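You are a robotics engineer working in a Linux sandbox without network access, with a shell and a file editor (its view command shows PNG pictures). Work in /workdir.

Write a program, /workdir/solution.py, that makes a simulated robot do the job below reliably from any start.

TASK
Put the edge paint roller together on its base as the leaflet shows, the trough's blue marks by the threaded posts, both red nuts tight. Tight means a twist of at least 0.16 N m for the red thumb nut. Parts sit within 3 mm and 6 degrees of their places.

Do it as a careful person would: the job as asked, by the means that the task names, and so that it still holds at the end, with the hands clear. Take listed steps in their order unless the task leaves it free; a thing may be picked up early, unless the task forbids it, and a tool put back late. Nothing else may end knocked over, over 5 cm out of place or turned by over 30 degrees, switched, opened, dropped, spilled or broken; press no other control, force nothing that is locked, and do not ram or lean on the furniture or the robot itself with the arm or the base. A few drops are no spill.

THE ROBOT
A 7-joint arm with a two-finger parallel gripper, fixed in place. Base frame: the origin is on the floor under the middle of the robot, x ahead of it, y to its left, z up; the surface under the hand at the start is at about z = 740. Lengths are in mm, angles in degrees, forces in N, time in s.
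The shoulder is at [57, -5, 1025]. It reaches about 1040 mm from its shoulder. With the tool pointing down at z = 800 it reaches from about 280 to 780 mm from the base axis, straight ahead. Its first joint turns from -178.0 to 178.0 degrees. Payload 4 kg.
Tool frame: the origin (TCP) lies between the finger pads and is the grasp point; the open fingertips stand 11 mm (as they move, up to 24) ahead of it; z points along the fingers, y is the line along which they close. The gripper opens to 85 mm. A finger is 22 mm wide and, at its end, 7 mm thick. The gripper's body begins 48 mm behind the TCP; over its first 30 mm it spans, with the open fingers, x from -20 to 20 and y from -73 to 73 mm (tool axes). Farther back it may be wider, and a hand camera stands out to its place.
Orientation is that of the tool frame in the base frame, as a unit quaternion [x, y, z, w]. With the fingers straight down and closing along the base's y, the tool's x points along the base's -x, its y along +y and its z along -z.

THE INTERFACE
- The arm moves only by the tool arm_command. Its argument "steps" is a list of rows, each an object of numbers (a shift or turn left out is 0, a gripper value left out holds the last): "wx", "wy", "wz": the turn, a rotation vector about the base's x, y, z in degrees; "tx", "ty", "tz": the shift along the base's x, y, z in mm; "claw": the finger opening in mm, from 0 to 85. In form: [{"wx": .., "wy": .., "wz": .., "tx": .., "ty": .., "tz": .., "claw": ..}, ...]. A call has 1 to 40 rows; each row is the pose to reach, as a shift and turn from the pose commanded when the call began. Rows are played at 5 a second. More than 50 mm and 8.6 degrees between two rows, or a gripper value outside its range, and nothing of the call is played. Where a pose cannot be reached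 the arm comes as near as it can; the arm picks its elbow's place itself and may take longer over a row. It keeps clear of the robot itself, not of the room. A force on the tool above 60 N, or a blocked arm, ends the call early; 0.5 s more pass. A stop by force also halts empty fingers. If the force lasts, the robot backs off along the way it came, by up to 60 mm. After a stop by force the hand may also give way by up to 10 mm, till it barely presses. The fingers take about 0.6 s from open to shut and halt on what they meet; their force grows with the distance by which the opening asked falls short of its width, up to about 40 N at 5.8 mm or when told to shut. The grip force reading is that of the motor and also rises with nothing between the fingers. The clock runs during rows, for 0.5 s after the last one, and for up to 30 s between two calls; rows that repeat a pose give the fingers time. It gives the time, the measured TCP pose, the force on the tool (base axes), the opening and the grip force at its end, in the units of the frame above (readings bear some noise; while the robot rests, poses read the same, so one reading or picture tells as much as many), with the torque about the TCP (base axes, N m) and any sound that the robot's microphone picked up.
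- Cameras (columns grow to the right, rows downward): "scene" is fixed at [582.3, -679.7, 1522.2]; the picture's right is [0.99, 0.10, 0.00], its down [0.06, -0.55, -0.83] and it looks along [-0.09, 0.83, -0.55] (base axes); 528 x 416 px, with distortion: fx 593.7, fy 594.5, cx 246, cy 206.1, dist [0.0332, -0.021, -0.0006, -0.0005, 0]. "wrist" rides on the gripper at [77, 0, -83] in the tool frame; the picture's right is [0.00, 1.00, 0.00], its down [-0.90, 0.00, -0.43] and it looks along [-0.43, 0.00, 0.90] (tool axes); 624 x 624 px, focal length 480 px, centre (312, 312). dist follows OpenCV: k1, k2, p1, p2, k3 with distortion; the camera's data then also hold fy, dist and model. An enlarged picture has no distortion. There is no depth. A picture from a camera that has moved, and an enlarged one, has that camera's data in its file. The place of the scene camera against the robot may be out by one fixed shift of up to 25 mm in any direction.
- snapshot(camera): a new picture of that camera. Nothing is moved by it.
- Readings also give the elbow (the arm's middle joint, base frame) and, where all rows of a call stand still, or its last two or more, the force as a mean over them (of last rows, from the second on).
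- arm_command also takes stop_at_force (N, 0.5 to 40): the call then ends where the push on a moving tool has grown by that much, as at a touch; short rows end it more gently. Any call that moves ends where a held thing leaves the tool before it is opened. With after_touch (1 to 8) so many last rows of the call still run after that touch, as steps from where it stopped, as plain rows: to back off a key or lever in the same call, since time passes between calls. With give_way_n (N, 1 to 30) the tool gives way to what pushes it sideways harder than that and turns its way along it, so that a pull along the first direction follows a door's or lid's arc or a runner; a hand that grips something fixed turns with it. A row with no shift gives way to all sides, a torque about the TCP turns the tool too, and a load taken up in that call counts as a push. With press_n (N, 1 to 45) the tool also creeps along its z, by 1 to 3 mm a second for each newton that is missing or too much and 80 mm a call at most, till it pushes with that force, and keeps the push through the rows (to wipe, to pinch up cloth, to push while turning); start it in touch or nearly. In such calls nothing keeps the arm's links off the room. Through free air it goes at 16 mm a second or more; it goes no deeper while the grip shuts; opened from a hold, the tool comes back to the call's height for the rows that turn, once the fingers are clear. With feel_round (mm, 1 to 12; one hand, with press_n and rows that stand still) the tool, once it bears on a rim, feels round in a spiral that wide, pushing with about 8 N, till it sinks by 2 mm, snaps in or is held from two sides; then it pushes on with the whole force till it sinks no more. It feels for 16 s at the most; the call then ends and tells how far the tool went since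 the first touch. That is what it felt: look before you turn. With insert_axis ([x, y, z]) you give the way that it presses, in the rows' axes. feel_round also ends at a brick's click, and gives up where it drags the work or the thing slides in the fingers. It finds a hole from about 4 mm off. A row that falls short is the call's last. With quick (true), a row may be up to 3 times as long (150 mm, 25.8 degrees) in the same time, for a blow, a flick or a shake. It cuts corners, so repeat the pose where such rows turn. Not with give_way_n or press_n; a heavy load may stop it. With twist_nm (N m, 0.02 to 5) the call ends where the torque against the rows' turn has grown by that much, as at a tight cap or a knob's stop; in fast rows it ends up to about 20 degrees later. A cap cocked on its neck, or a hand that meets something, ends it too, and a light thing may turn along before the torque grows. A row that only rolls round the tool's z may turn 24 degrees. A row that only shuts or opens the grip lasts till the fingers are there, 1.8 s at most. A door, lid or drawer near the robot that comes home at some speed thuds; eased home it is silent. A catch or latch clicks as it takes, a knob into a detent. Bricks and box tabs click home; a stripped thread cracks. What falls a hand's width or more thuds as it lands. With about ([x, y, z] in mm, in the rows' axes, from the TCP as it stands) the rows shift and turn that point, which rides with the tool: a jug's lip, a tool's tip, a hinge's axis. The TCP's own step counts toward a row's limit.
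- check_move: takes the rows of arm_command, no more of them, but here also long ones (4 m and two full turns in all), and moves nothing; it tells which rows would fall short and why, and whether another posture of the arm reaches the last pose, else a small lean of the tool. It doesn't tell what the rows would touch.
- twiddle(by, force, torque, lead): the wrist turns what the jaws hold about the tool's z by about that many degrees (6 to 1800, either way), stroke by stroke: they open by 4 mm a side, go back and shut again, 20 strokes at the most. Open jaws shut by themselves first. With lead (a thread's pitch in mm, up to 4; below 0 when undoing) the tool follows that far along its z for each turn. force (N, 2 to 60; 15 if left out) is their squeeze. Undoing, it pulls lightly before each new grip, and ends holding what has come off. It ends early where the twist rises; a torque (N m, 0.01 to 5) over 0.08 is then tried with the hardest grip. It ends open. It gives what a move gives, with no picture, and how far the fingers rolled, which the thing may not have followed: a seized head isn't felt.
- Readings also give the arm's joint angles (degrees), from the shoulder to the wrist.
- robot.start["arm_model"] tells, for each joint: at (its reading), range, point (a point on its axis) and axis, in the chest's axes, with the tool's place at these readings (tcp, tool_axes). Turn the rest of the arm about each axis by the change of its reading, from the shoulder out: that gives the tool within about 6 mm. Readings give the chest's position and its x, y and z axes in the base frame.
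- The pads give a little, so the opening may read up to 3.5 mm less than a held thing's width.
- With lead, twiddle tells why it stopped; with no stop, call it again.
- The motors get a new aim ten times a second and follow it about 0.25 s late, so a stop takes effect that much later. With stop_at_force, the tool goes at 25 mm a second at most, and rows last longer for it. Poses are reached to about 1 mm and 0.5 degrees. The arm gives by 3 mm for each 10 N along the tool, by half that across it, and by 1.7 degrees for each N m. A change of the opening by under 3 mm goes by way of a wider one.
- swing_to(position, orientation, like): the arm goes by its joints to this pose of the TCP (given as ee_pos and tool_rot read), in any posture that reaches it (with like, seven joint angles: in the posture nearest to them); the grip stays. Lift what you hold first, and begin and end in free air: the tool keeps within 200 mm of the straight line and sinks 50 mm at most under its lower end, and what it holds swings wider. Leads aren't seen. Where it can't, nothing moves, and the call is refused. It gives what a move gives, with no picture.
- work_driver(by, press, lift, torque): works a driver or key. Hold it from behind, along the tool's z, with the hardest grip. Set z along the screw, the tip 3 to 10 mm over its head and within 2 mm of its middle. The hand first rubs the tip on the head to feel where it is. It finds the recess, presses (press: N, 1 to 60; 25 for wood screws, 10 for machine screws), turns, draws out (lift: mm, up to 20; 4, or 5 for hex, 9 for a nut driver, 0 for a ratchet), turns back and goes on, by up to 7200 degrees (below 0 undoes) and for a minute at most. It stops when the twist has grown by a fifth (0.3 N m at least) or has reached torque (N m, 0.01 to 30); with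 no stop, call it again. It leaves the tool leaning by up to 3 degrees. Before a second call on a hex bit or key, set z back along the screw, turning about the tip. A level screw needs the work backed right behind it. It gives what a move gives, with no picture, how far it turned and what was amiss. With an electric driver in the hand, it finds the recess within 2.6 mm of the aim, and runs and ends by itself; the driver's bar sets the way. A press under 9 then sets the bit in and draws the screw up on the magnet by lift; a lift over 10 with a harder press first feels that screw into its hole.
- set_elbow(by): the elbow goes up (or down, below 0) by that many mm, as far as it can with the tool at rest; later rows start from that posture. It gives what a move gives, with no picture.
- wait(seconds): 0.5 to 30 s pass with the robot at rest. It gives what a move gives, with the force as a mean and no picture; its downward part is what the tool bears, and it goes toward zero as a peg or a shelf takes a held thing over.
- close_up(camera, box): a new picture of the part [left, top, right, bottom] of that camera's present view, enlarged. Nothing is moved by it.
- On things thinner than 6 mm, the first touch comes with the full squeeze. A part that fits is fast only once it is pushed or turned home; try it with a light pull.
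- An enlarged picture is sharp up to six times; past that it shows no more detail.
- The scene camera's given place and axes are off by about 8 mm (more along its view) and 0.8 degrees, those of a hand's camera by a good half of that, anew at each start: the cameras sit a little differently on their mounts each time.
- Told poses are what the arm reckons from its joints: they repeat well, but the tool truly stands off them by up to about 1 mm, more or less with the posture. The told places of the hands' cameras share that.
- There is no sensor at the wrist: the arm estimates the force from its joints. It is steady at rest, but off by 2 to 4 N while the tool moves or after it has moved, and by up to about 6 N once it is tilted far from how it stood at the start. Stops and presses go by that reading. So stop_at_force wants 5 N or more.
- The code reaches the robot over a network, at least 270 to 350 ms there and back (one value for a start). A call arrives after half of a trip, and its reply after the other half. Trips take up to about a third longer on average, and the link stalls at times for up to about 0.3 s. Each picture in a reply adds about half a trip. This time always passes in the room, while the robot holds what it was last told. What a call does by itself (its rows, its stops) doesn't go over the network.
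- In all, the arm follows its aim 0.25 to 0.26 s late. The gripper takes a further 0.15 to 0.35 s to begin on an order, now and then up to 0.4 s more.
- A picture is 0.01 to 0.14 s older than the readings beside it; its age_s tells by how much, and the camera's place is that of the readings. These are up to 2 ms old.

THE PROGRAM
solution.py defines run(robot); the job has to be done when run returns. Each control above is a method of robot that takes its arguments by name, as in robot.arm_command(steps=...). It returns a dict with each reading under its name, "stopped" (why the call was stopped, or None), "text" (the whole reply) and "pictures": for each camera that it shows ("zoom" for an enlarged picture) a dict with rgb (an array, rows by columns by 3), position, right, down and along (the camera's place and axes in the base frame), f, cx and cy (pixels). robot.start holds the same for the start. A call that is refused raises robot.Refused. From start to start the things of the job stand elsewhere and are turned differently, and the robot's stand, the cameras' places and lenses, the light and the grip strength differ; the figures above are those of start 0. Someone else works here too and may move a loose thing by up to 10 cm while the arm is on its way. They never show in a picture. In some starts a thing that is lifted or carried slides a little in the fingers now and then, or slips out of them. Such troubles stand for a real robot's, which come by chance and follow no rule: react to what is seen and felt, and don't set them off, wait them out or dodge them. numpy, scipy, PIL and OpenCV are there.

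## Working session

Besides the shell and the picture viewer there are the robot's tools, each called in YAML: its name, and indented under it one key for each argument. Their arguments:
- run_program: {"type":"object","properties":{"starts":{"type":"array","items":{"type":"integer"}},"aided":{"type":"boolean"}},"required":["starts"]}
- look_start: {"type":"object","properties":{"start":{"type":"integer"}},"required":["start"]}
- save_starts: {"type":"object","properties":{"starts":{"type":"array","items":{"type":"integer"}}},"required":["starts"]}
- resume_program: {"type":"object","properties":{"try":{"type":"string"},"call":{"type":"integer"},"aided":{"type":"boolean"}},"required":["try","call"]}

Start 0 reads:
clock: 0.0
ee_pos: [447.8, 102.8, 1105.8]
tool_rot: [-0.001, 1.0, 0.0, 0.0]
contact_force: [0.0, 0.0, 0.0]
ft_torque: [0.0, 0.0, 0.0]
gripper_width: 85.1
finger_force: 0.1
joint angles: [-29.7, 24.1, -68.5, 80.3, 22.3, 90.4, 143.3]
elbow: [199.9, -90.9, 1411.1]
chest position: [0.1, -0.1, 1024.7]
chest axes: [[1.0, 0.0004, 0.0], [-0.0004, 1.0, 0.0], [0.0, 0.0, 1.0]]
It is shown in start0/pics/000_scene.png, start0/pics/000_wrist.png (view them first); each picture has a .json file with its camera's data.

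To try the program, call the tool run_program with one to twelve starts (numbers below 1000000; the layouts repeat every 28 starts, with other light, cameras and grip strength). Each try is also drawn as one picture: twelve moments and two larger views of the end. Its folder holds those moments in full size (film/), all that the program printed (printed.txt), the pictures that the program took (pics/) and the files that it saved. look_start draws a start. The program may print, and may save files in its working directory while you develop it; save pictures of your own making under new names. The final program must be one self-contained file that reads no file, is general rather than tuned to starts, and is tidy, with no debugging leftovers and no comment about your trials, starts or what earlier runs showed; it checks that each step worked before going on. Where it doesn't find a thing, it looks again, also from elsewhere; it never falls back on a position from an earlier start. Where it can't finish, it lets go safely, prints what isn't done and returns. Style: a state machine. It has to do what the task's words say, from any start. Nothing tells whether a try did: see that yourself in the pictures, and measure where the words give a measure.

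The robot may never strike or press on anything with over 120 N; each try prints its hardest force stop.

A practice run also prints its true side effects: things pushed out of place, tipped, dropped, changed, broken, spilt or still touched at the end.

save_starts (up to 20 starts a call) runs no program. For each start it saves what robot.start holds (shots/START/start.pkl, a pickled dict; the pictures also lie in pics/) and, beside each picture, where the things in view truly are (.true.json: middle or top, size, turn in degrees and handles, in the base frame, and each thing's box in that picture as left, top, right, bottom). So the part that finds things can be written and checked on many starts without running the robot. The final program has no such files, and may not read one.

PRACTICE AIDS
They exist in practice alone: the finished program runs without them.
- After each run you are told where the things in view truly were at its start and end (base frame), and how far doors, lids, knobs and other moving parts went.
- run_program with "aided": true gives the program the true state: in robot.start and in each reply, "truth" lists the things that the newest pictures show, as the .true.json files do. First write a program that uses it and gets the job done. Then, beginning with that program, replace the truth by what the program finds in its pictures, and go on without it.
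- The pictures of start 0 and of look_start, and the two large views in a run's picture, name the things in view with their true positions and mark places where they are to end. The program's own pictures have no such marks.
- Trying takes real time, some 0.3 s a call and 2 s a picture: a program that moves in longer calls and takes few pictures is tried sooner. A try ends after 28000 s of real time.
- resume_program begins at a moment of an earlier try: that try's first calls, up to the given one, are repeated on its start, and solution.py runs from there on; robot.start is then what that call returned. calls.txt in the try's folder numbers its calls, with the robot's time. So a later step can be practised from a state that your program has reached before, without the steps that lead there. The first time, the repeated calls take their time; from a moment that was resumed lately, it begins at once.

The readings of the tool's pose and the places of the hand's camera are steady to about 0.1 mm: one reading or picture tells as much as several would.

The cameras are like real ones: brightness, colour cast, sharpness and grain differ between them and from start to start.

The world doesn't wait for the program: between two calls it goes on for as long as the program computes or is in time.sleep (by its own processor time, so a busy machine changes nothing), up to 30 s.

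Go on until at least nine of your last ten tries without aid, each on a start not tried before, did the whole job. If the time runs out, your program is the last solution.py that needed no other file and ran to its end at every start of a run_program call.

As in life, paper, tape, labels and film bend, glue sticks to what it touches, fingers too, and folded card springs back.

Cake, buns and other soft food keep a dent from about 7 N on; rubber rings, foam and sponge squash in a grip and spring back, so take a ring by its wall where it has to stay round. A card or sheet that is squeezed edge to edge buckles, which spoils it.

```bash
cd /workdir; ls -laR . | head -50; cat start0/pics/*.json; nproc; free -g; python3 -V; pip list 2>/dev/null
```

```text
.:
total 16
drwxr-xr-x  4 agent agent 4096 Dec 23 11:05 .
drwxr-xr-x 22 root  root  4096 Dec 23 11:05 ..
drwxr-xr-x  2 agent agent 4096 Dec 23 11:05 pics
drwxr-xr-x  3 agent agent 4096 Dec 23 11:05 start0

./pics:
total 8
drwxr-xr-x 2 agent agent 4096 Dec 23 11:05 .
drwxr-xr-x 4 agent agent 4096 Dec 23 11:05 ..

./start0:
total 12
drwxr-xr-x 3 agent agent 4096 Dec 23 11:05 .
drwxr-xr-x 4 agent agent 4096 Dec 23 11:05 ..
drwxr-xr-x 2 agent agent 4096 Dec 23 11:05 pics

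./start0/pics:
total 836
drwxr-xr-x 2 agent agent   4096 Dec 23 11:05 .
drwxr-xr-x 3 agent agent   4096 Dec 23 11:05 ..
-rw-r--r-- 1 agent agent    275 Jan  1  1970 000_scene.json
-rw-r--r-- 1 agent agent 325700 Jan  1  1970 000_scene.png
-rw-r--r-- 1 agent agent    191 Jan  1  1970 000_wrist.json
-rw-r--r-- 1 agent agent 510153 Jan  1  1970 000_wrist.png
{"position": [582.3, -679.7, 1522.2], "right": [0.9948, 0.1021, 0.0], "down": [0.0563, -0.5486, -0.8342], "along": [-0.0851, 0.8298, -0.5515], "f": 593.7, "cx": 246.0, "cy": 206.1, "fy": 594.5, "dist": [0.0332, -0.021, -0.0006, -0.0005, 0], "model": "radial", "age_s": 0.107}{"position": [371.1, 103.0, 1188.5], "right": [-0.0024, 1.0, -0.0005], "down": [0.903, 0.0024, 0.4295], "along": [0.4295, 0.0005, -0.903], "f": 479.5, "cx": 312.0, "cy": 312.0, "age_s": 0.05}2
               total        used        free      shared  buff/cache   available
Mem:               3           0           3           0           0           3
Swap:              0           0           0
Python 3.13.15
```

View /workdir/start0/pics/000_scene.png

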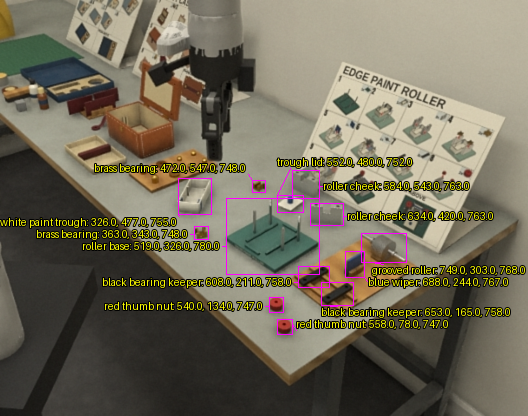

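View /workdir/start0/pics/000_wrist.png

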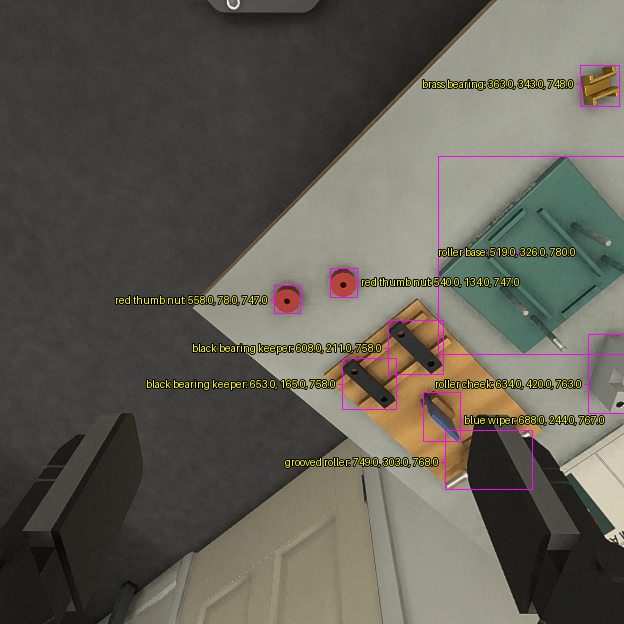

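save_starts:
  starts: [0,1,2,3,4,5,6,7,8,9,10,11,12,13]

```text
shots/0: start.pkl, pics/000_scene.true.json, pics/000_wrist.true.json
shots/1: start.pkl, pics/000_scene.true.json, pics/000_wrist.true.json
shots/2: start.pkl, pics/000_scene.true.json, pics/000_wrist.true.json
shots/3: start.pkl, pics/000_scene.true.json, pics/000_wrist.true.json
shots/4: start.pkl, pics/000_scene.true.json, pics/000_wrist.true.json
shots/5: start.pkl, pics/000_scene.true.json, pics/000_wrist.true.json
shots/6: start.pkl, pics/000_scene.true.json, pics/000_wrist.true.json
shots/7: start.pkl, pics/000_scene.true.json, pics/000_wrist.true.json
shots/8: start.pkl, pics/000_scene.true.json, pics/000_wrist.true.json
shots/9: start.pkl, pics/000_scene.true.json, pics/000_wrist.true.json
shots/10: start.pkl, pics/000_scene.true.json, pics/000_wrist.true.json
shots/11: start.pkl, pics/000_scene.true.json, pics/000_wrist.true.json
shots/12: start.pkl, pics/000_scene.true.json, pics/000_wrist.true.json
shots/13: start.pkl, pics/000_scene.true.json, pics/000_wrist.true.json
```

look_start:
  start: 1

```text
clock: 0.0
ee_pos: [328.9, 320.8, 1037.3]
tool_rot: [0.0, 1.0, -0.001, 0.0]
contact_force: [0.0, 0.0, 0.0]
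ft_torque: [0.0, 0.0, 0.0]
gripper_width: 85.1
finger_force: 0.0
joint angles: [48.1, 16.0, -2.4, 89.2, 0.7, 74.9, 129.5]
elbow: [140.9, 82.9, 1429.0]
chest position: [0.2, 0.1, 1024.7]
chest axes: [[1.0, 0.0004, 0.0], [-0.0004, 1.0, 0.0], [0.0, 0.0, 1.0]]
pictures: runs/002_start1/pics/000_scene.png, runs/002_start1/pics/000_wrist.png
```

```bash
cd /workdir; cat shots/0/pics/000_scene.true.json; echo; cat shots/0/pics/000_wrist.true.json; echo; python3 -c "
import pickle
d=pickle.load(open('shots/0/start.pkl','rb'))
for k,v in d.items():
    if k!='pictures': print(k,v)
for k,v in d['pictures'].items():
    print(k,{a:(b if a!='rgb' else b.shape) for a,b in v.items()})
import cv2,scipy,numpy,PIL
print(cv2.__version__,scipy.__version__,numpy.__version__,PIL.__version__)
"; ls shots/0/pics; python3 -m pip list 2>/dev/null; which gcc g++ cc; ls /usr/local/lib/python3*/site-packages
```

```text
{"time_s": 0.0, "things": [{"name": "roller base", "centre": [519.0, 326.0, 780.0], "size": [150.0, 132.0, 81.0], "yaw": -41.0, "tilt": 0, "foot_top_z": [740.0, 821.0], "box": [226, 198, 319, 274]}, {"name": "white paint trough", "centre": [326.0, 477.0, 755.0], "size": [52.0, 106.0, 30.0], "yaw": 175.0, "tilt": 0, "foot_top_z": [740.0, 770.0], "box": [178, 178, 211, 214]}, {"name": "roller cheek", "centre": [584.0, 543.0, 763.0], "size": [14.0, 68.0, 46.0], "yaw": -127.0, "tilt": 0, "foot_top_z": [740.0, 786.0], "box": [292, 170, 319, 198]}, {"name": "brass bearing", "centre": [363.0, 343.0, 748.0], "size": [21.0, 24.0, 16.0], "yaw": -68.0, "tilt": 0, "foot_top_z": [740.0, 755.0], "box": [194, 226, 208, 239]}, {"name": "black bearing keeper", "centre": [608.0, 211.0, 758.0], "size": [16.0, 68.0, 8.0], "yaw": -46.0, "tilt": 0, "foot_top_z": [754.0, 762.0], "box": [298, 266, 329, 287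]}, {"name": "roller cheek", "centre": [634.0, 420.0, 763.0], "size": [14.0, 68.0, 46.0], "yaw": 88.0, "tilt": 0, "foot_top_z": [740.0, 786.0], "box": [310, 203, 343, 225]}, {"name": "brass bearing", "centre": [472.0, 547.0, 748.0], "size": [21.0, 24.0, 16.0], "yaw": -131.0, "tilt": 0, "foot_top_z": [740.0, 755.0], "box": [252, 180, 265, 192]}, {"name": "black bearing keeper", "centre": [653.0, 165.0, 758.0], "size": [16.0, 68.0, 8.0], "yaw": -46.0, "tilt": 0, "foot_top_z": [754.0, 762.0], "box": [321, 282, 353, 305]}, {"name": "grooved roller", "centre": [749.0, 303.0, 768.0], "size": [114.0, 44.0, 44.0], "yaw": -46.0, "tilt": 0, "foot_top_z": [746.0, 790.0], "box": [361, 233, 406, 262]}, {"name": "blue wiper", "centre": [688.0, 244.0, 767.0], "size": [45.0, 5.0, 42.0], "yaw": 44.0, "tilt": 0, "foot_top_z": [746.0, 788.0], "box": [345, 251, 364, 277]}, {"name": "trough lid", "centre": [552.0, 480.0, 752.0], "size": [52.0, 40.0, 24.0], "yaw": 57.0, "tilt": 0, "foot_top_z": [740.0, 764.0], "box": [277, 195, 303, 212]}, {"name": "red thumb nut", "centre": [540.0, 134.0, 747.0], "size": [26.0, 26.0, 15.0], "yaw": -112.0, "tilt": 0, "foot_top_z": [740.0, 755.0], "box": [269, 297, 283, 312]}, {"name": "red thumb nut", "centre": [558.0, 78.0, 747.0], "size": [26.0, 26.0, 15.0], "yaw": 21.0, "tilt": 0, "foot_top_z": [740.0, 755.0], "box": [277, 319, 292, 334]}]}
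{"time_s": 0.0, "things": [{"name": "roller base", "centre": [519.0, 326.0, 780.0], "size": [150.0, 132.0, 81.0], "yaw": -41.0, "tilt": 0, "foot_top_z": [740.0, 821.0], "box": [438, 156, 624, 354]}, {"name": "white paint trough", "centre": [326.0, 477.0, 755.0], "size": [52.0, 106.0, 30.0], "yaw": 175.0, "tilt": 0, "foot_top_z": [740.0, 770.0]}, {"name": "roller cheek", "centre": [584.0, 543.0, 763.0], "size": [14.0, 68.0, 46.0], "yaw": -127.0, "tilt": 0, "foot_top_z": [740.0, 786.0]}, {"name": "brass bearing", "centre": [363.0, 343.0, 748.0], "size": [21.0, 24.0, 16.0], "yaw": -68.0, "tilt": 0, "foot_top_z": [740.0, 755.0], "box": [580, 65, 619, 106]}, {"name": "black bearing keeper", "centre": [608.0, 211.0, 758.0], "size": [16.0, 68.0, 8.0], "yaw": -46.0, "tilt": 0, "foot_top_z": [754.0, 762.0], "box": [388, 320, 443, 374]}, {"name": "roller cheek", "centre": [634.0, 420.0, 763.0], "size": [14.0, 68.0, 46.0], "yaw": 88.0, "tilt": 0, "foot_top_z": [740.0, 786.0], "box": [588, 334, 624, 413]}, {"name": "brass bearing", "centre": [472.0, 547.0, 748.0], "size": [21.0, 24.0, 16.0], "yaw": -131.0, "tilt": 0, "foot_top_z": [740.0, 755.0]}, {"name": "black bearing keeper", "centre": [653.0, 165.0, 758.0], "size": [16.0, 68.0, 8.0], "yaw": -46.0, "tilt": 0, "foot_top_z": [754.0, 762.0], "box": [342, 358, 396, 409]}, {"name": "grooved roller", "centre": [749.0, 303.0, 768.0], "size": [114.0, 44.0, 44.0], "yaw": -46.0, "tilt": 0, "foot_top_z": [746.0, 790.0], "box": [445, 430, 532, 489]}, {"name": "blue wiper", "centre": [688.0, 244.0, 767.0], "size": [45.0, 5.0, 42.0], "yaw": 44.0, "tilt": 0, "foot_top_z": [746.0, 788.0], "box": [423, 392, 460, 441]}, {"name": "trough lid", "centre": [552.0, 480.0, 752.0], "size": [52.0, 40.0, 24.0], "yaw": 57.0, "tilt": 0, "foot_top_z": [740.0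, 764.0]}, {"name": "red thumb nut", "centre": [540.0, 134.0, 747.0], "size": [26.0, 26.0, 15.0], "yaw": -112.0, "tilt": 0, "foot_top_z": [740.0, 755.0], "box": [330, 268, 357, 297]}, {"name": "red thumb nut", "centre": [558.0, 78.0, 747.0], "size": [26.0, 26.0, 15.0], "yaw": 21.0, "tilt": 0, "foot_top_z": [740.0, 755.0], "box": [274, 285, 300, 313]}]}
stopped None
text clock: 0.0
ee_pos: [447.8, 102.8, 1105.8]
tool_rot: [-0.001, 1.0, 0.0, 0.0]
contact_force: [0.0, 0.0, 0.0]
ft_torque: [0.0, 0.0, 0.0]
gripper_width: 85.1
finger_force: 0.1
joint angles: [-29.7, 24.1, -68.5, 80.3, 22.3, 90.4, 143.3]
elbow: [199.9, -90.9, 1411.1]
chest position: [0.1, -0.1, 1024.7]
chest axes: [[1.0, 0.0004, 0.0], [-0.0004, 1.0, 0.0], [0.0, 0.0, 1.0]]
clock 0.0
ee_pos [447.8, 102.8, 1105.8]
tool_rot [-0.001, 1.0, 0.0, 0.0]
contact_force [0.0, 0.0, 0.0]
ft_torque [0.0, 0.0, 0.0]
gripper_width 85.1
finger_force 0.1
joint angles [-29.7, 24.1, -68.5, 80.3, 22.3, 90.4, 143.3]
elbow [199.9, -90.9, 1411.1]
chest position [0.1, -0.1, 1024.7]
chest axes [[1.0, 0.0004, 0.0], [-0.0004, 1.0, 0.0], [0.0, 0.0, 1.0]]
arm_model {'at': [-29.68, 24.12, -68.46, 80.31, 22.34, 90.36, 143.25], 'range': [[-175.0, 175.0], [-126.0, 126.0], [-175.0, 175.0], [2.0, 145.0], [-175.0, 175.0], [-117.0, 117.0], [-175.0, 175.0]], 'point': [[60.0, 0.0, -128.4], [57.3, -4.7, 0.0], [128.9, -52.8, 192.0], [200.1, -90.6, 386.4], [363.4, 38.9, 390.0], [448.1, 102.5, 390.6], [447.9, 102.6, 223.2]], 'axis': [[0.0, 0.0, 1.0], [0.4951, 0.8688, 0.0], [-0.3551, 0.2024, -0.9127], [-0.5558, 0.7393, 0.3802], [-0.8007, -0.5991, -0.0057], [-0.5991, 0.8007, 0.0001], [0.0005, 0.0003, 1.0]], 'slides': [False, False, False, False, False, False, False], 'tcp': [447.8, 102.6, 81.1], 'tool_axes': [[-1.0, -0.001, 0.0005], [-0.001, 1.0, -0.0003], [-0.0005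, -0.0003, -1.0]]}
scene {'position': array([ 582.3, -679.7, 1522.2]), 'right': array([0.9948, 0.1021, 0.    ]), 'down': array([ 0.0563, -0.5486, -0.8342]), 'along': array([-0.0851,  0.8298, -0.5515]), 'f': 593.7, 'cx': 246.0, 'cy': 206.1, 'fy': 594.5, 'dist': array([ 0.0332, -0.021 , -0.0006, -0.0005,  0.    ]), 'model': 'radial', 'age_s': 0.107, 'rgb': (416, 528, 3)}
wrist {'position': array([ 371.1,  103. , 1188.5]), 'right': array([-2.4e-03,  1.0e+00, -5.0e-04]), 'down': array([0.903 , 0.0024, 0.4295]), 'along': array([ 4.295e-01,  5.000e-04, -9.030e-01]), 'f': 479.5, 'cx': 312.0, 'cy': 312.0, 'age_s': 0.05, 'rgb': (624, 624, 3)}
4.12.0 1.16.1 2.3.5 12.3.0
000_scene.json
000_scene.png
000_scene.true.json
000_wrist.json
000_wrist.png
000_wrist.true.jsonwhich: no gcc in (/usr/local/sbin:/usr/local/bin:/usr/sbin:/usr/bin:/sbin:/bin)
which: no g++ in (/usr/local/sbin:/usr/local/bin:/usr/sbin:/usr/bin:/sbin:/bin)
which: no cc in (/usr/local/sbin:/usr/local/bin:/usr/sbin:/usr/bin:/sbin:/bin)
```

```bash
cd /workdir; mkdir -p tmp; python3 -c "
from PIL import Image
W=Image.new('RGB',(528*3,416*4))
for i in range(12):
    W.paste(Image.open(f'shots/{i}/pics/000_scene.png'),((i%3)*528,(i//3)*416))
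W.save('tmp/scenes.png')
W=Image.new('RGB',(468*4,468*3))
for i in range(12):
    W.paste(Image.open(f'shots/{i}/pics/000_wrist.png').resize((468,468)),((i%4)*468,(i//4)*468))
W.save('tmp/wrists.png')
"
```

```text
(no output)
```

View /workdir/tmp/scenes.png

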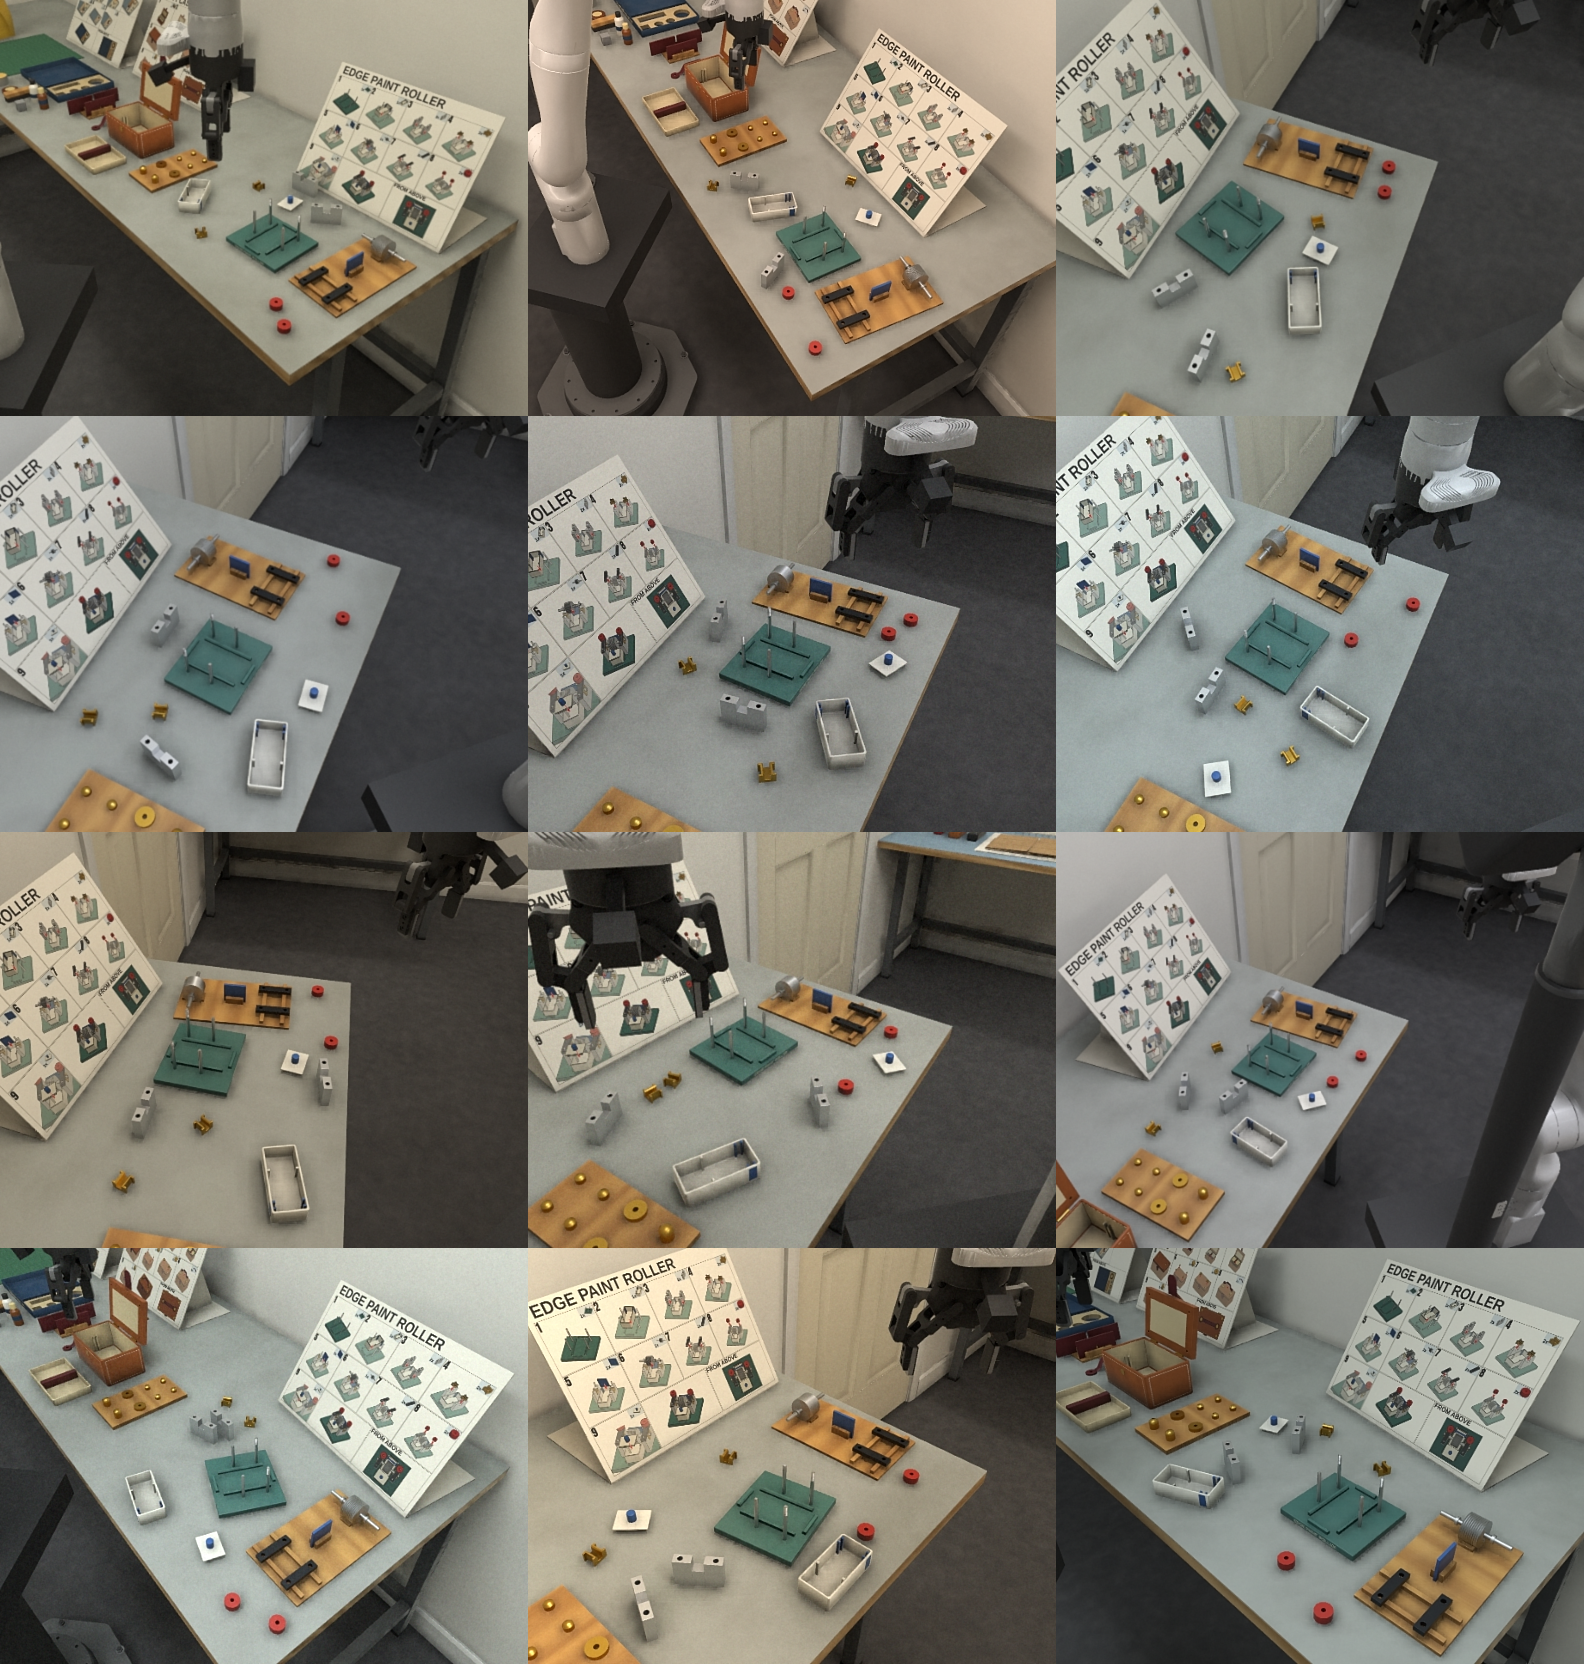

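View /workdir/tmp/wrists.png

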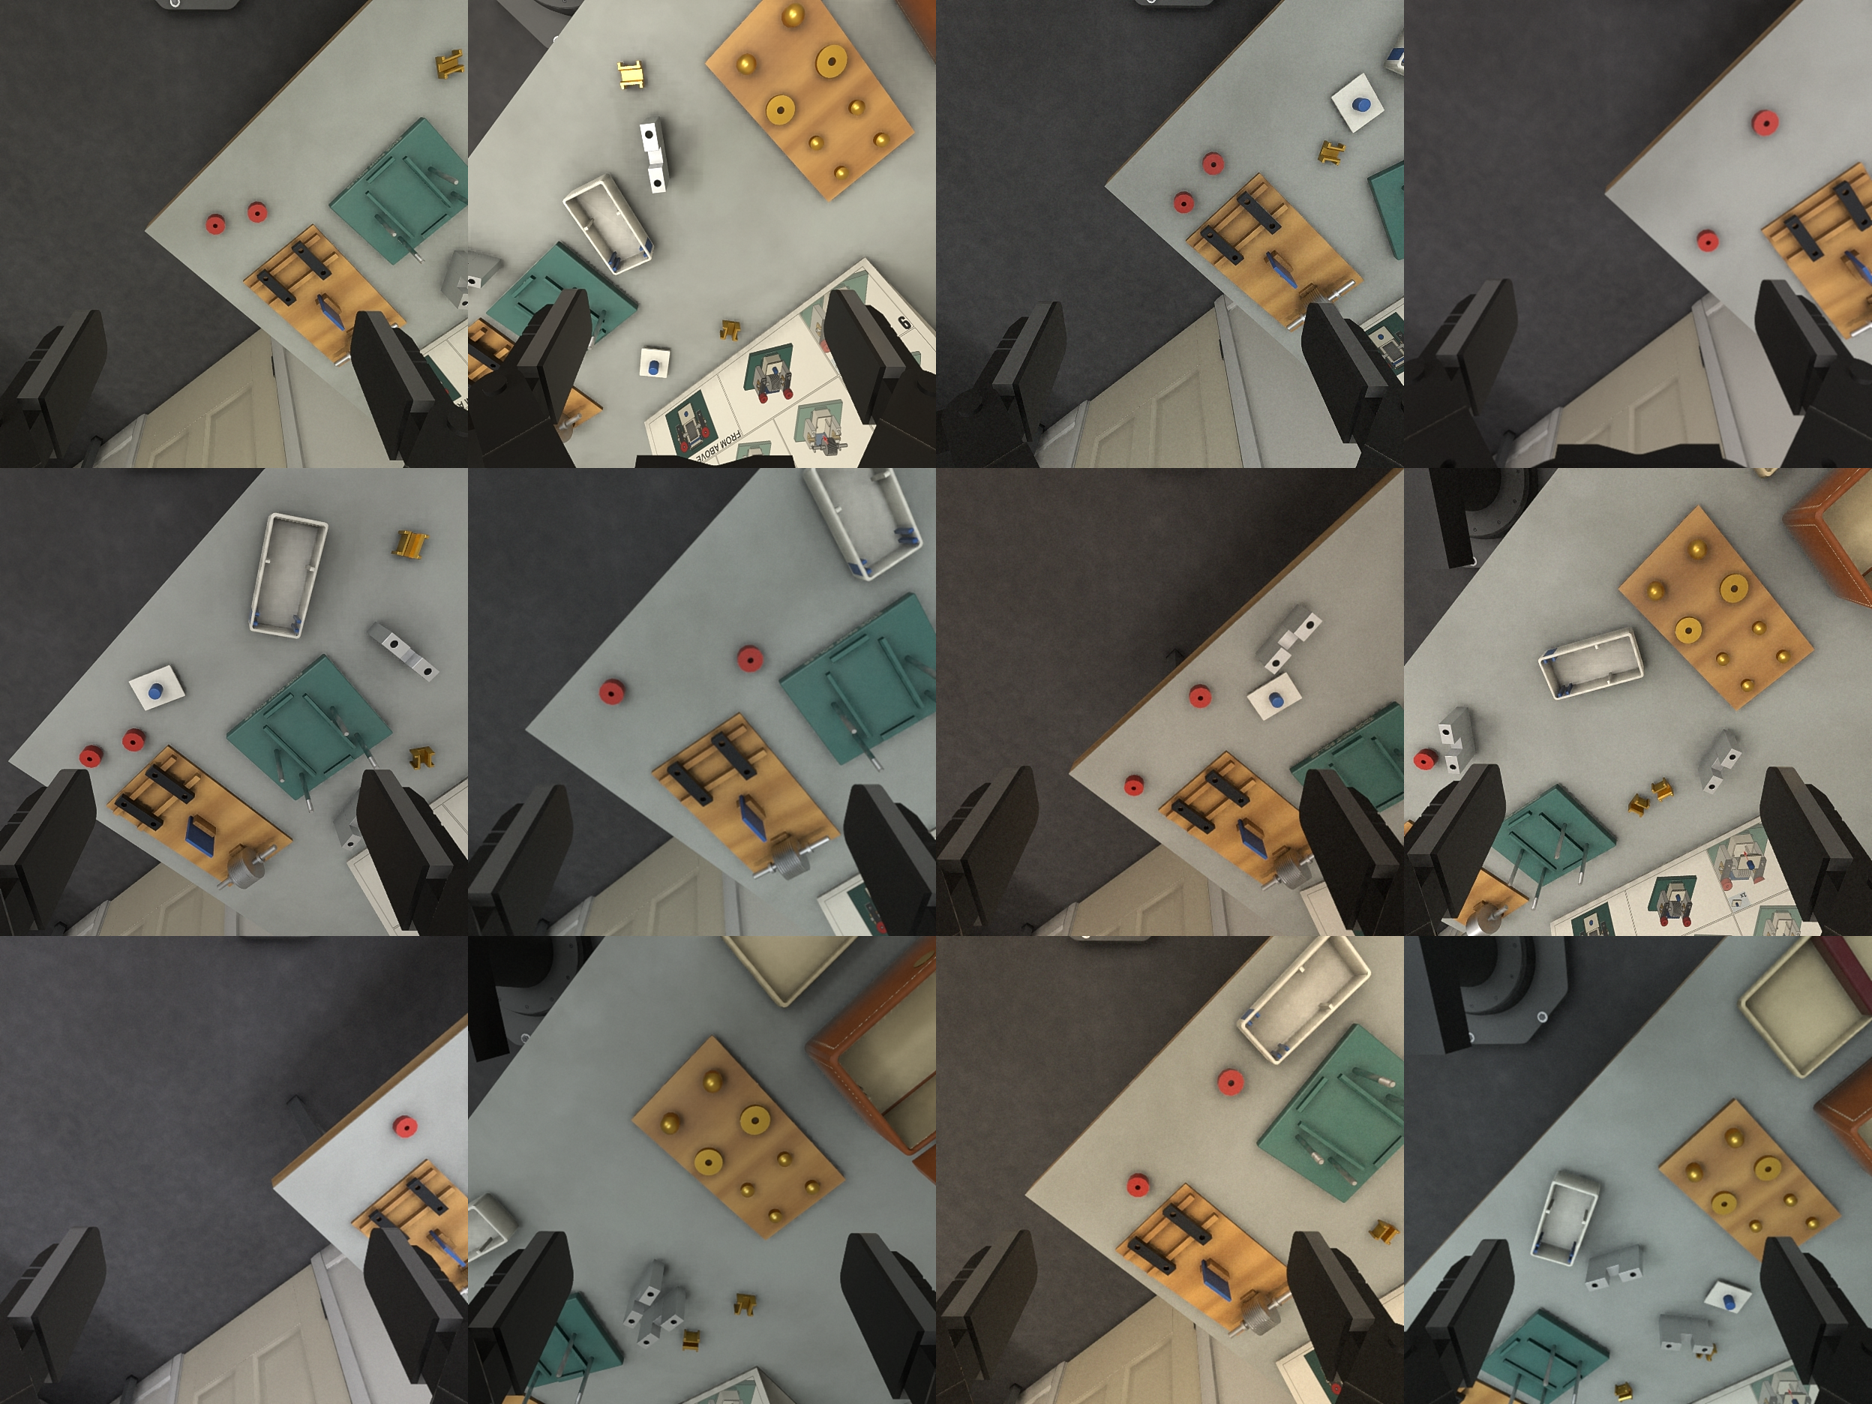

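save_starts:
  starts: [14,15,16,17,18,19,20,21,22,23,24,25,26,27]

```text
shots/14: start.pkl, pics/000_scene.true.json, pics/000_wrist.true.json
shots/15: start.pkl, pics/000_scene.true.json, pics/000_wrist.true.json
shots/16: start.pkl, pics/000_scene.true.json, pics/000_wrist.true.json
shots/17: start.pkl, pics/000_scene.true.json, pics/000_wrist.true.json
shots/18: start.pkl, pics/000_scene.true.json, pics/000_wrist.true.json
shots/19: start.pkl, pics/000_scene.true.json, pics/000_wrist.true.json
shots/20: start.pkl, pics/000_scene.true.json, pics/000_wrist.true.json
shots/21: start.pkl, pics/000_scene.true.json, pics/000_wrist.true.json
shots/22: start.pkl, pics/000_scene.true.json, pics/000_wrist.true.json
shots/23: start.pkl, pics/000_scene.true.json, pics/000_wrist.true.json
shots/24: start.pkl, pics/000_scene.true.json, pics/000_wrist.true.json
shots/25: start.pkl, pics/000_scene.true.json, pics/000_wrist.true.json
shots/26: start.pkl, pics/000_scene.true.json, pics/000_wrist.true.json
shots/27: start.pkl, pics/000_scene.true.json, pics/000_wrist.true.json
```

```bash
cd /workdir; cat > solution.py <<'EOF'
import numpy as np, pickle
def run(robot):
    print(robot.start.keys())
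    print(robot.start.get('truth'))
    print([a for a in dir(robot) if not a.startswith('_')])
    for b in ([270,20,400,130],[370,40,528,170],[260,90,400,200],[350,120,500,250]):
        r=robot.close_up(camera='scene',box=b)
        print(r['text']); print({a:(b if a!='rgb' else b.shape) for a,b in r['pictures']['zoom'].items()})
    r=robot.snapshot(camera='wrist'); print(r.keys()); print(r['text'])
    r=robot.arm_command(steps=[{'tz':10}]); print(r.keys()); print(r['text']); print(r['pictures'].keys())
EOF
```

```text
(no output)
```

run_program:
  starts: [11]
  aided: true

```text
start 11: the program ran to its end; ended at 4 s after 6 calls; force stops 0; side effects: none; picture: runs/004_start11/film.png
truly, at the start (base frame, mm): roller base middle [600.0, 262.0, 780.0], turned -44.0 degrees; white paint trough middle [348.0, 319.0, 755.0], turned -111.0 degrees; roller cheek middle [529.0, 467.0, 763.0], turned -9.0 degrees; brass bearing middle [583.0, 503.0, 748.0], turned 159.0 degrees; black bearing keeper middle [653.0, 104.0, 758.0], turned -43.0 degrees; roller cheek middle [413.0, 376.0, 763.0], turned 19.0 degrees; brass bearing middle [676.0, 380.0, 748.0], turned 112.0 degrees; black bearing keeper middle [700.0, 61.0, 758.0], turned -43.0 degrees; grooved roller middle [789.0, 204.0, 768.0], turned -43.0 degrees; blue wiper middle [731.0, 141.0, 767.0], turned 47.0 degrees; trough lid middle [479.0, 525.0, 752.0], turned -114.0 degrees; red thumb nut middle [513.0, 158.0, 747.0], turned -136.0 degrees; red thumb nut middle [563.0, 69.0, 747.0], turned -75.0 degrees; brass cap nut middle [287.0, 467.0, 760.0], turned -45.0 degrees; brass cap nut middle [247.0, 506.0, 760.0], turned -45.0 degrees; brass handle collar middle [328.0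, 503.0, 753.0], turned -45.0 degrees
truly, at the end (base frame, mm): roller base middle [600.0, 262.0, 780.0], turned -44.0 degrees; white paint trough middle [348.0, 319.0, 755.0], turned -111.0 degrees; roller cheek middle [529.0, 467.0, 763.0], turned -9.0 degrees; brass bearing middle [583.0, 503.0, 748.0], turned 159.0 degrees; black bearing keeper middle [653.0, 104.0, 758.0], turned -43.0 degrees; roller cheek middle [413.0, 376.0, 763.0], turned 19.0 degrees; brass bearing middle [676.0, 380.0, 748.0], turned 112.0 degrees; black bearing keeper middle [700.0, 61.0, 758.0], turned -43.0 degrees; grooved roller middle [789.0, 204.0, 768.0], turned -43.0 degrees; blue wiper middle [731.0, 141.0, 767.0], turned 47.0 degrees; trough lid middle [479.0, 525.0, 752.0], turned -114.0 degrees; red thumb nut middle [513.0, 158.0, 747.0], turned -136.0 degrees; red thumb nut middle [563.0, 69.0, 747.0], turned -75.0 degrees; brass cap nut middle [287.0, 467.0, 760.0], turned -45.0 degrees; brass cap nut middle [247.0, 506.0, 760.0], turned -45.0 degrees; brass handle collar middle [328.0, 503.0, 753.0], turned -45.0 degrees
, {'name': 'brass cap nut', 'centre': [287.0, 467.0, 760.0], 'size': [18.0, 18.0, 20.0], 'yaw': -45.0, 'tilt': 0, 'foot_top_z': [750.0, 770.0]}, {'name': 'brass cap nut', 'centre': [247.0, 506.0, 760.0], 'size': [18.0, 18.0, 20.0], 'yaw': -45.0, 'tilt': 0, 'foot_top_z': [750.0, 770.0]}, {'name': 'brass handle collar', 'centre': [328.0, 503.0, 753.0], 'size': [28.0, 28.0, 7.0], 'yaw': -45.0, 'tilt': 0, 'foot_top_z': [750.0, 757.0]}]
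['Refused', 'start']
3.83 times; it has an f, cx and cy of its own
{'position': array([ 531. , -370. , 1315.7]), 'right': array([ 1.e+00, -1.e-04,  0.e+00]), 'down': array([-1.000e-04, -5.757e-01, -8.177e-01]), 'along': array([ 1.000e-04,  8.177e-01, -5.757e-01]), 'f': 2034.2, 'cx': -76.0, 'cy': 708.5, 'age_s': 0.047, 'rgb': (419, 528, 3)}
3.23 times; it has an f, cx and cy of its own
{'position': array([ 531. , -370. , 1315.7]), 'right': array([ 1.e+00, -1.e-04,  0.e+00]), 'down': array([-1.000e-04, -5.757e-01, -8.177e-01]), 'along': array([ 1.000e-04,  8.177e-01, -5.757e-01]), 'f': 1718.0, 'cx': -380.0, 'cy': 533.9, 'age_s': 0.045, 'rgb': (419, 528, 3)}
3.78 times; it has an f, cx and cy of its own
{'position': array([ 531. , -370. , 1315.7]), 'right': array([ 1.e+00, -1.e-04,  0.e+00]), 'down': array([-1.000e-04, -5.757e-01, -8.177e-01]), 'along': array([ 1.000e-04,  8.177e-01, -5.757e-01]), 'f': 2006.7, 'cx': -52.8, 'cy': 439.2, 'age_s': 0.036, 'rgb': (419, 528, 3)}
3.23 times; it has an f, cx and cy of its own
{'position': array([ 531. , -370. , 1315.7]), 'right': array([ 1.e+00, -1.e-04,  0.e+00]), 'down': array([-1.000e-04, -5.757e-01, -8.177e-01]), 'along': array([ 1.000e-04,  8.177e-01, -5.757e-01]), 'f': 1715.8, 'cx': -311.7, 'cy': 276.9, 'age_s': 0.037, 'rgb': (419, 528, 3)}
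dict_keys(['stopped', 'text', 'taken', 'truth', 'pictures'])
taken
dict_keys(['stopped', 'text', 'clock', 'ee_pos', 'tool_rot', 'contact_force', 'ft_torque', 'gripper_width', 'finger_force', 'joint angles', 'elbow', "joints allow a turn about the tool's z of", 'chest position', 'chest axes', 'truth', 'pictures'])
clock: 3.4
ee_pos: [195.4, 404.5, 1035.6]
tool_rot: [-0.001, 1.0, 0.001, 0.0]
contact_force: [-0.6, -0.2, -1.1]
ft_torque: [0.03, -0.18, -0.05]
gripper_width: 85.2
finger_force: 0.0
joint angles: [70.8, 17.0, -0.7, 88.1, 0.2, 74.8, 108.5]
elbow: [105.9, 114.0, 1427.0]
joints allow a turn about the tool's z of: [220.0, -70.0]
chest position: [-0.1, -0.1, 1024.9]
chest axes: [[1.0, 0.0, 0.0], [0.0, 1.0, 0.0], [0.0, 0.0, 1.0]]
dict_keys([])
```

```bash
cd /workdir; ls -R runs/004_start11; cat runs/004_start11/calls.txt; python3 -c "
from PIL import Image
import glob
fs=sorted(glob.glob('runs/004_start11/pics/*zoom*.png'))
W=Image.new('RGB',(528*2,419*2))
for i,f in enumerate(fs):
    W.paste(Image.open(f),((i%2)*528,(i//2)*419))
W.save('tmp/a.png')
"
python3 - <<'EOF'
import json,pickle,numpy as np
from scipy.spatial.transform import Rotation as R
np.set_printoptions(precision=3,suppress=True,linewidth=200)
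for i in range(28):
    d=pickle.load(open(f'/workdir/shots/{i}/start.pkl','rb'))
    w=d['pictures']['wrist'];s=d['pictures']['scene']
    Rt=R.from_quat(d['tool_rot']).as_matrix()
    t=json.load(open(f'/workdir/shots/{i}/pics/000_scene.true.json'))['things']
    b=[x for x in t if x['name']=='roller base'][0]
    r=[x for x in t if x['name']=='grooved roller'][0]
    print(i,d['ee_pos'],Rt.T@(w['position']-d['ee_pos']),Rt.T@w['along'],w['f'],w['rgb'].shape,w.get('dist'),s['position'],s['rgb'].shape,b['centre'],b['yaw'],b['size'],r['centre'],r['yaw'])
EOF
```

```text
runs/004_start11:
calls.txt
film
film.png
pics
printed.txt
solution.py

runs/004_start11/film:
00_0s.png
01_0s.png
02_0s.png
03_0s.png
04_0s.png
05_0s.png
06_4s.png
07_4s.png
08_4s.png
09_4s.png
10_4s.png
11_4s.png

runs/004_start11/pics:
000_scene.json
000_scene.png
000_wrist.json
000_wrist.png
001_zoom.json
001_zoom.png
002_zoom.json
002_zoom.png
003_zoom.json
003_zoom.png
004_zoom.json
004_zoom.png
005_wrist.json
005_wrist.png
1 0.2 s close_up
2 0.8 s close_up
3 1.2 s close_up
4 1.7 s close_up
5 2.2 s snapshot
6 3.4 s arm_command
0 [447.8, 102.8, 1105.8] [ 76.699   0.353 -82.7  ] [-0.43  -0.     0.903] 479.5 (624, 624, 3) None [ 582.3 -679.7 1522.2] (416, 528, 3) [519.0, 326.0, 780.0] -41.0 [150.0, 132.0, 81.0] [749.0, 303.0, 768.0] -46.0
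1 [328.9, 320.8, 1037.3] [ 77.2    -0.065 -82.6  ] [-0.431 -0.     0.902] 479.5 (624, 624, 3) None [ 657.3 -675.9 1780.1] (416, 528, 3) [545.0, 138.0, 780.0] -47.0 [150.0, 132.0, 81.0] [760.0, 97.0, 768.0] -50.0
2 [439.3, -1.6, 1090.8] [ 77.   -0.5 -82.8] [-0.43   0.     0.903] 479.5 (624, 624, 3) None [  -5.4  398.4 1550. ] (416, 528, 3) [508.0, 337.0, 780.0] 120.0 [150.0, 132.0, 81.0] [667.0, 204.0, 768.0] -43.0
3 [470.3, -20.4, 1051.1] [ 77.333  -0.755 -82.655] [-0.431  0.     0.902] 479.5 (624, 624, 3) None [ -26.   478.  1482.9] (416, 528, 3) [435.0, 363.0, 780.0] -48.0 [150.0, 132.0, 81.0] [690.0, 316.0, 768.0] -49.0
4 [452.5, 196.1, 1043.4] [ 76.834   0.754 -82.354] [-0.43   0.     0.903] 479.5 (624, 624, 3) None [ -56.4  487.2 1401.8] (416, 528, 3) [597.0, 287.0, 780.0] -47.0 [150.0, 132.0, 81.0] [803.0, 215.0, 768.0] -44.0
5 [513.8, 44.5, 1025.4] [ 77.201  -0.546 -82.7  ] [-0.43   0.001  0.903] 479.5 (624, 624, 3) None [  86.4  363.7 1571.9] (416, 528, 3) [587.0, 222.0, 780.0] -52.0 [150.0, 132.0, 81.0] [818.0, 155.0, 768.0] -52.0
6 [459.8, 7.8, 1051.9] [ 76.635   0.6   -82.453] [-0.429  0.002  0.903] 479.5 (624, 624, 3) None [ 114.6  580.9 1411.9] (416, 528, 3) [663.0, 264.0, 780.0] -48.0 [150.0, 132.0, 81.0] [820.0, 185.0, 768.0] -42.0
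7 [201.6, 413.3, 1056.3] [ 76.5    -0.035 -82.5  ] [-0.431  0.     0.902] 479.5 (624, 624, 3) None [-186.3  365.9 1298.6] (416, 528, 3) [536.0, 286.0, 780.0] -53.0 [150.0, 132.0, 81.0] [700.0, 168.0, 768.0] -48.0
8 [446.8, -109.4, 1091.5] [ 76.5     0.053 -82.2  ] [-0.429  0.001  0.903] 479.5 (624, 624, 3) None [-381.6  483.6 1718.5] (416, 528, 3) [548.0, 296.0, 780.0] -48.0 [150.0, 132.0, 81.0] [741.0, 252.0, 768.0] -40.0
9 [181.6, 429.5, 1006.8] [ 76.236  -0.447 -82.653] [-0.429  0.     0.903] 479.5 (624, 624, 3) None [ 602.3 -383.  1418.8] (416, 528, 3) [530.0, 224.0, 780.0] -69.0 [150.0, 132.0, 81.0] [741.0, 160.0, 768.0] -45.0
10 [434.3, 151.2, 1034.0] [ 76.5    -0.047 -82.3  ] [-0.432 -0.001  0.902] 479.5 (624, 624, 3) None [-142.8  377.8 1383.5] (416, 528, 3) [476.0, 345.0, 780.0] 147.0 [150.0, 132.0, 81.0] [736.0, 276.0, 768.0] -42.0
11 [195.2, 404.7, 1025.4] [ 77.3     0.055 -82.3  ] [-0.43  -0.001  0.903] 479.5 (624, 624, 3) None [ 531.  -370.  1315.7] (416, 528, 3) [600.0, 262.0, 780.0] -44.0 [150.0, 132.0, 81.0] [789.0, 204.0, 768.0] -43.0
12 [166.7, 427.9, 1080.7] [ 77.3    -0.045 -82.4  ] [-0.429 -0.002  0.903] 479.5 (624, 624, 3) None [ 617.7 -190.6 1454.4] (416, 528, 3) [586.0, 413.0, 780.0] -49.0 [150.0, 132.0, 81.0] [733.0, 320.0, 768.0] -39.0
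13 [507.2, -26.2, 1005.1] [ 76.634   0.542 -82.354] [-0.429 -0.001  0.903] 479.5 (624, 624, 3) None [ -78.   584.3 1372. ] (416, 528, 3) [550.0, 359.0, 780.0] 41.0 [150.0, 132.0, 81.0] [738.0, 316.0, 768.0] -35.0
14 [498.9, 39.2, 1042.3] [ 74.201  -0.296 -77.701] [-0.43  -0.001  0.903] 479.5 (624, 624, 3) None [ 841.   -83.8 1571.6] (416, 528, 3) [592.0, 265.0, 780.0] -46.0 [150.0, 132.0, 81.0] [809.0, 206.0, 768.0] -47.0
15 [412.0, 204.4, 1084.1] [ 76.101  -0.348 -82.3  ] [-0.431  0.003  0.902] 479.5 (624, 624, 3) None [ 979.9 -250.2 1349.4] (416, 528, 3) [590.0, 262.0, 780.0] -50.0 [150.0, 132.0, 81.0] [820.0, 214.0, 768.0] -48.0
16 [312.3, 337.7, 1093.8] [ 77.4    -0.535 -82.401] [-0.432  0.002  0.902] 479.5 (624, 624, 3) None [ 561.8 -296.4 1518.8] (416, 528, 3) [585.0, 213.0, 780.0] -43.0 [150.0, 132.0, 81.0] [812.0, 143.0, 768.0] -48.0
17 [393.1, 286.2, 1008.9] [ 76.5  -0.8 -82.7] [-0.43   0.001  0.903] 479.5 (624, 624, 3) None [ 711.7 -218.8 1403.6] (416, 528, 3) [475.0, 310.0, 780.0] -45.0 [150.0, 132.0, 81.0] [680.0, 276.0, 768.0] -32.0
18 [458.8, 40.1, 1049.8] [ 76.4     0.318 -82.6  ] [-0.429 -0.002  0.903] 479.5 (624, 624, 3) None [ 714.5 -123.3 1555.1] (416, 528, 3) [537.0, 286.0, 780.0] -35.0 [150.0, 132.0, 81.0] [776.0, 260.0, 768.0] -45.0
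19 [313.2, 336.7, 1062.9] [ 76.501  -0.182 -82.301] [-0.43  -0.002  0.903] 479.5 (624, 624, 3) None [ 592.8 -381.9 1379.5] (416, 528, 3) [478.0, 317.0, 780.0] -46.0 [150.0, 132.0, 81.0] [671.0, 225.0, 768.0] -54.0
20 [222.0, 402.7, 1082.4] [ 76.3     0.253 -82.4  ] [-0.431 -0.001  0.902] 479.5 (624, 624, 3) None [ 851.6 -297.3 1460.6] (416, 528, 3) [631.0, 235.0, 780.0] -45.0 [150.0, 132.0, 81.0] [835.0, 176.0, 768.0] -46.0
21 [540.3, -61.4, 1016.9] [ 77.135   0.7   -82.654] [-0.43  -0.     0.903] 479.5 (624, 624, 3) None [ 176.8  418.1 1523.8] (416, 528, 3) [626.0, 263.0, 780.0] 50.0 [150.0, 132.0, 81.0] [822.0, 210.0, 768.0] -44.0
22 [411.8, 150.0, 1077.7] [ 77.37  -0.09 -82.51] [-0.43   0.001  0.903] 479.5 (624, 624, 3) None [ 729.2 -213.8 1463.5] (416, 528, 3) [537.0, 275.0, 780.0] -46.0 [150.0, 132.0, 81.0] [734.0, 227.0, 768.0] -46.0
23 [458.7, 29.0, 1101.7] [ 76.4  -0.6 -82.4] [-0.431  0.     0.902] 479.5 (624, 624, 3) None [   7.3  431.5 1345. ] (416, 528, 3) [595.0, 173.0, 780.0] -31.0 [150.0, 132.0, 81.0] [831.0, 124.0, 768.0] -40.0
24 [450.0, 95.4, 1084.6] [ 77.335   0.1   -82.555] [-0.43   0.001  0.903] 479.5 (624, 624, 3) None [ 127.9  488.9 1496.3] (416, 528, 3) [568.0, 211.0, 780.0] -28.0 [150.0, 132.0, 81.0] [810.0, 129.0, 768.0] -50.0
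25 [409.3, 99.8, 1093.6] [ 76.966  -0.5   -82.846] [-0.43   0.002  0.903] 479.5 (624, 624, 3) None [-132.4  447.5 1390.2] (416, 528, 3) [572.0, 282.0, 780.0] -14.0 [150.0, 132.0, 81.0] [790.0, 177.0, 768.0] -44.0
26 [489.8, 100.1, 1033.7] [ 76.835  -0.6   -82.754] [-0.432  0.001  0.902] 479.5 (624, 624, 3) None [-383.5  538.  1651.4] (416, 528, 3) [502.0, 277.0, 780.0] -50.0 [150.0, 132.0, 81.0] [746.0, 235.0, 768.0] -48.0
27 [448.1, 103.0, 1066.4] [ 76.701  -0.447 -82.4  ] [-0.431 -0.001  0.902] 479.5 (624, 624, 3) None [ 686.4 -563.9 1341.4] (416, 528, 3) [624.0, 254.0, 780.0] 29.0 [150.0, 132.0, 81.0] [802.0, 126.0, 768.0] -41.0
```

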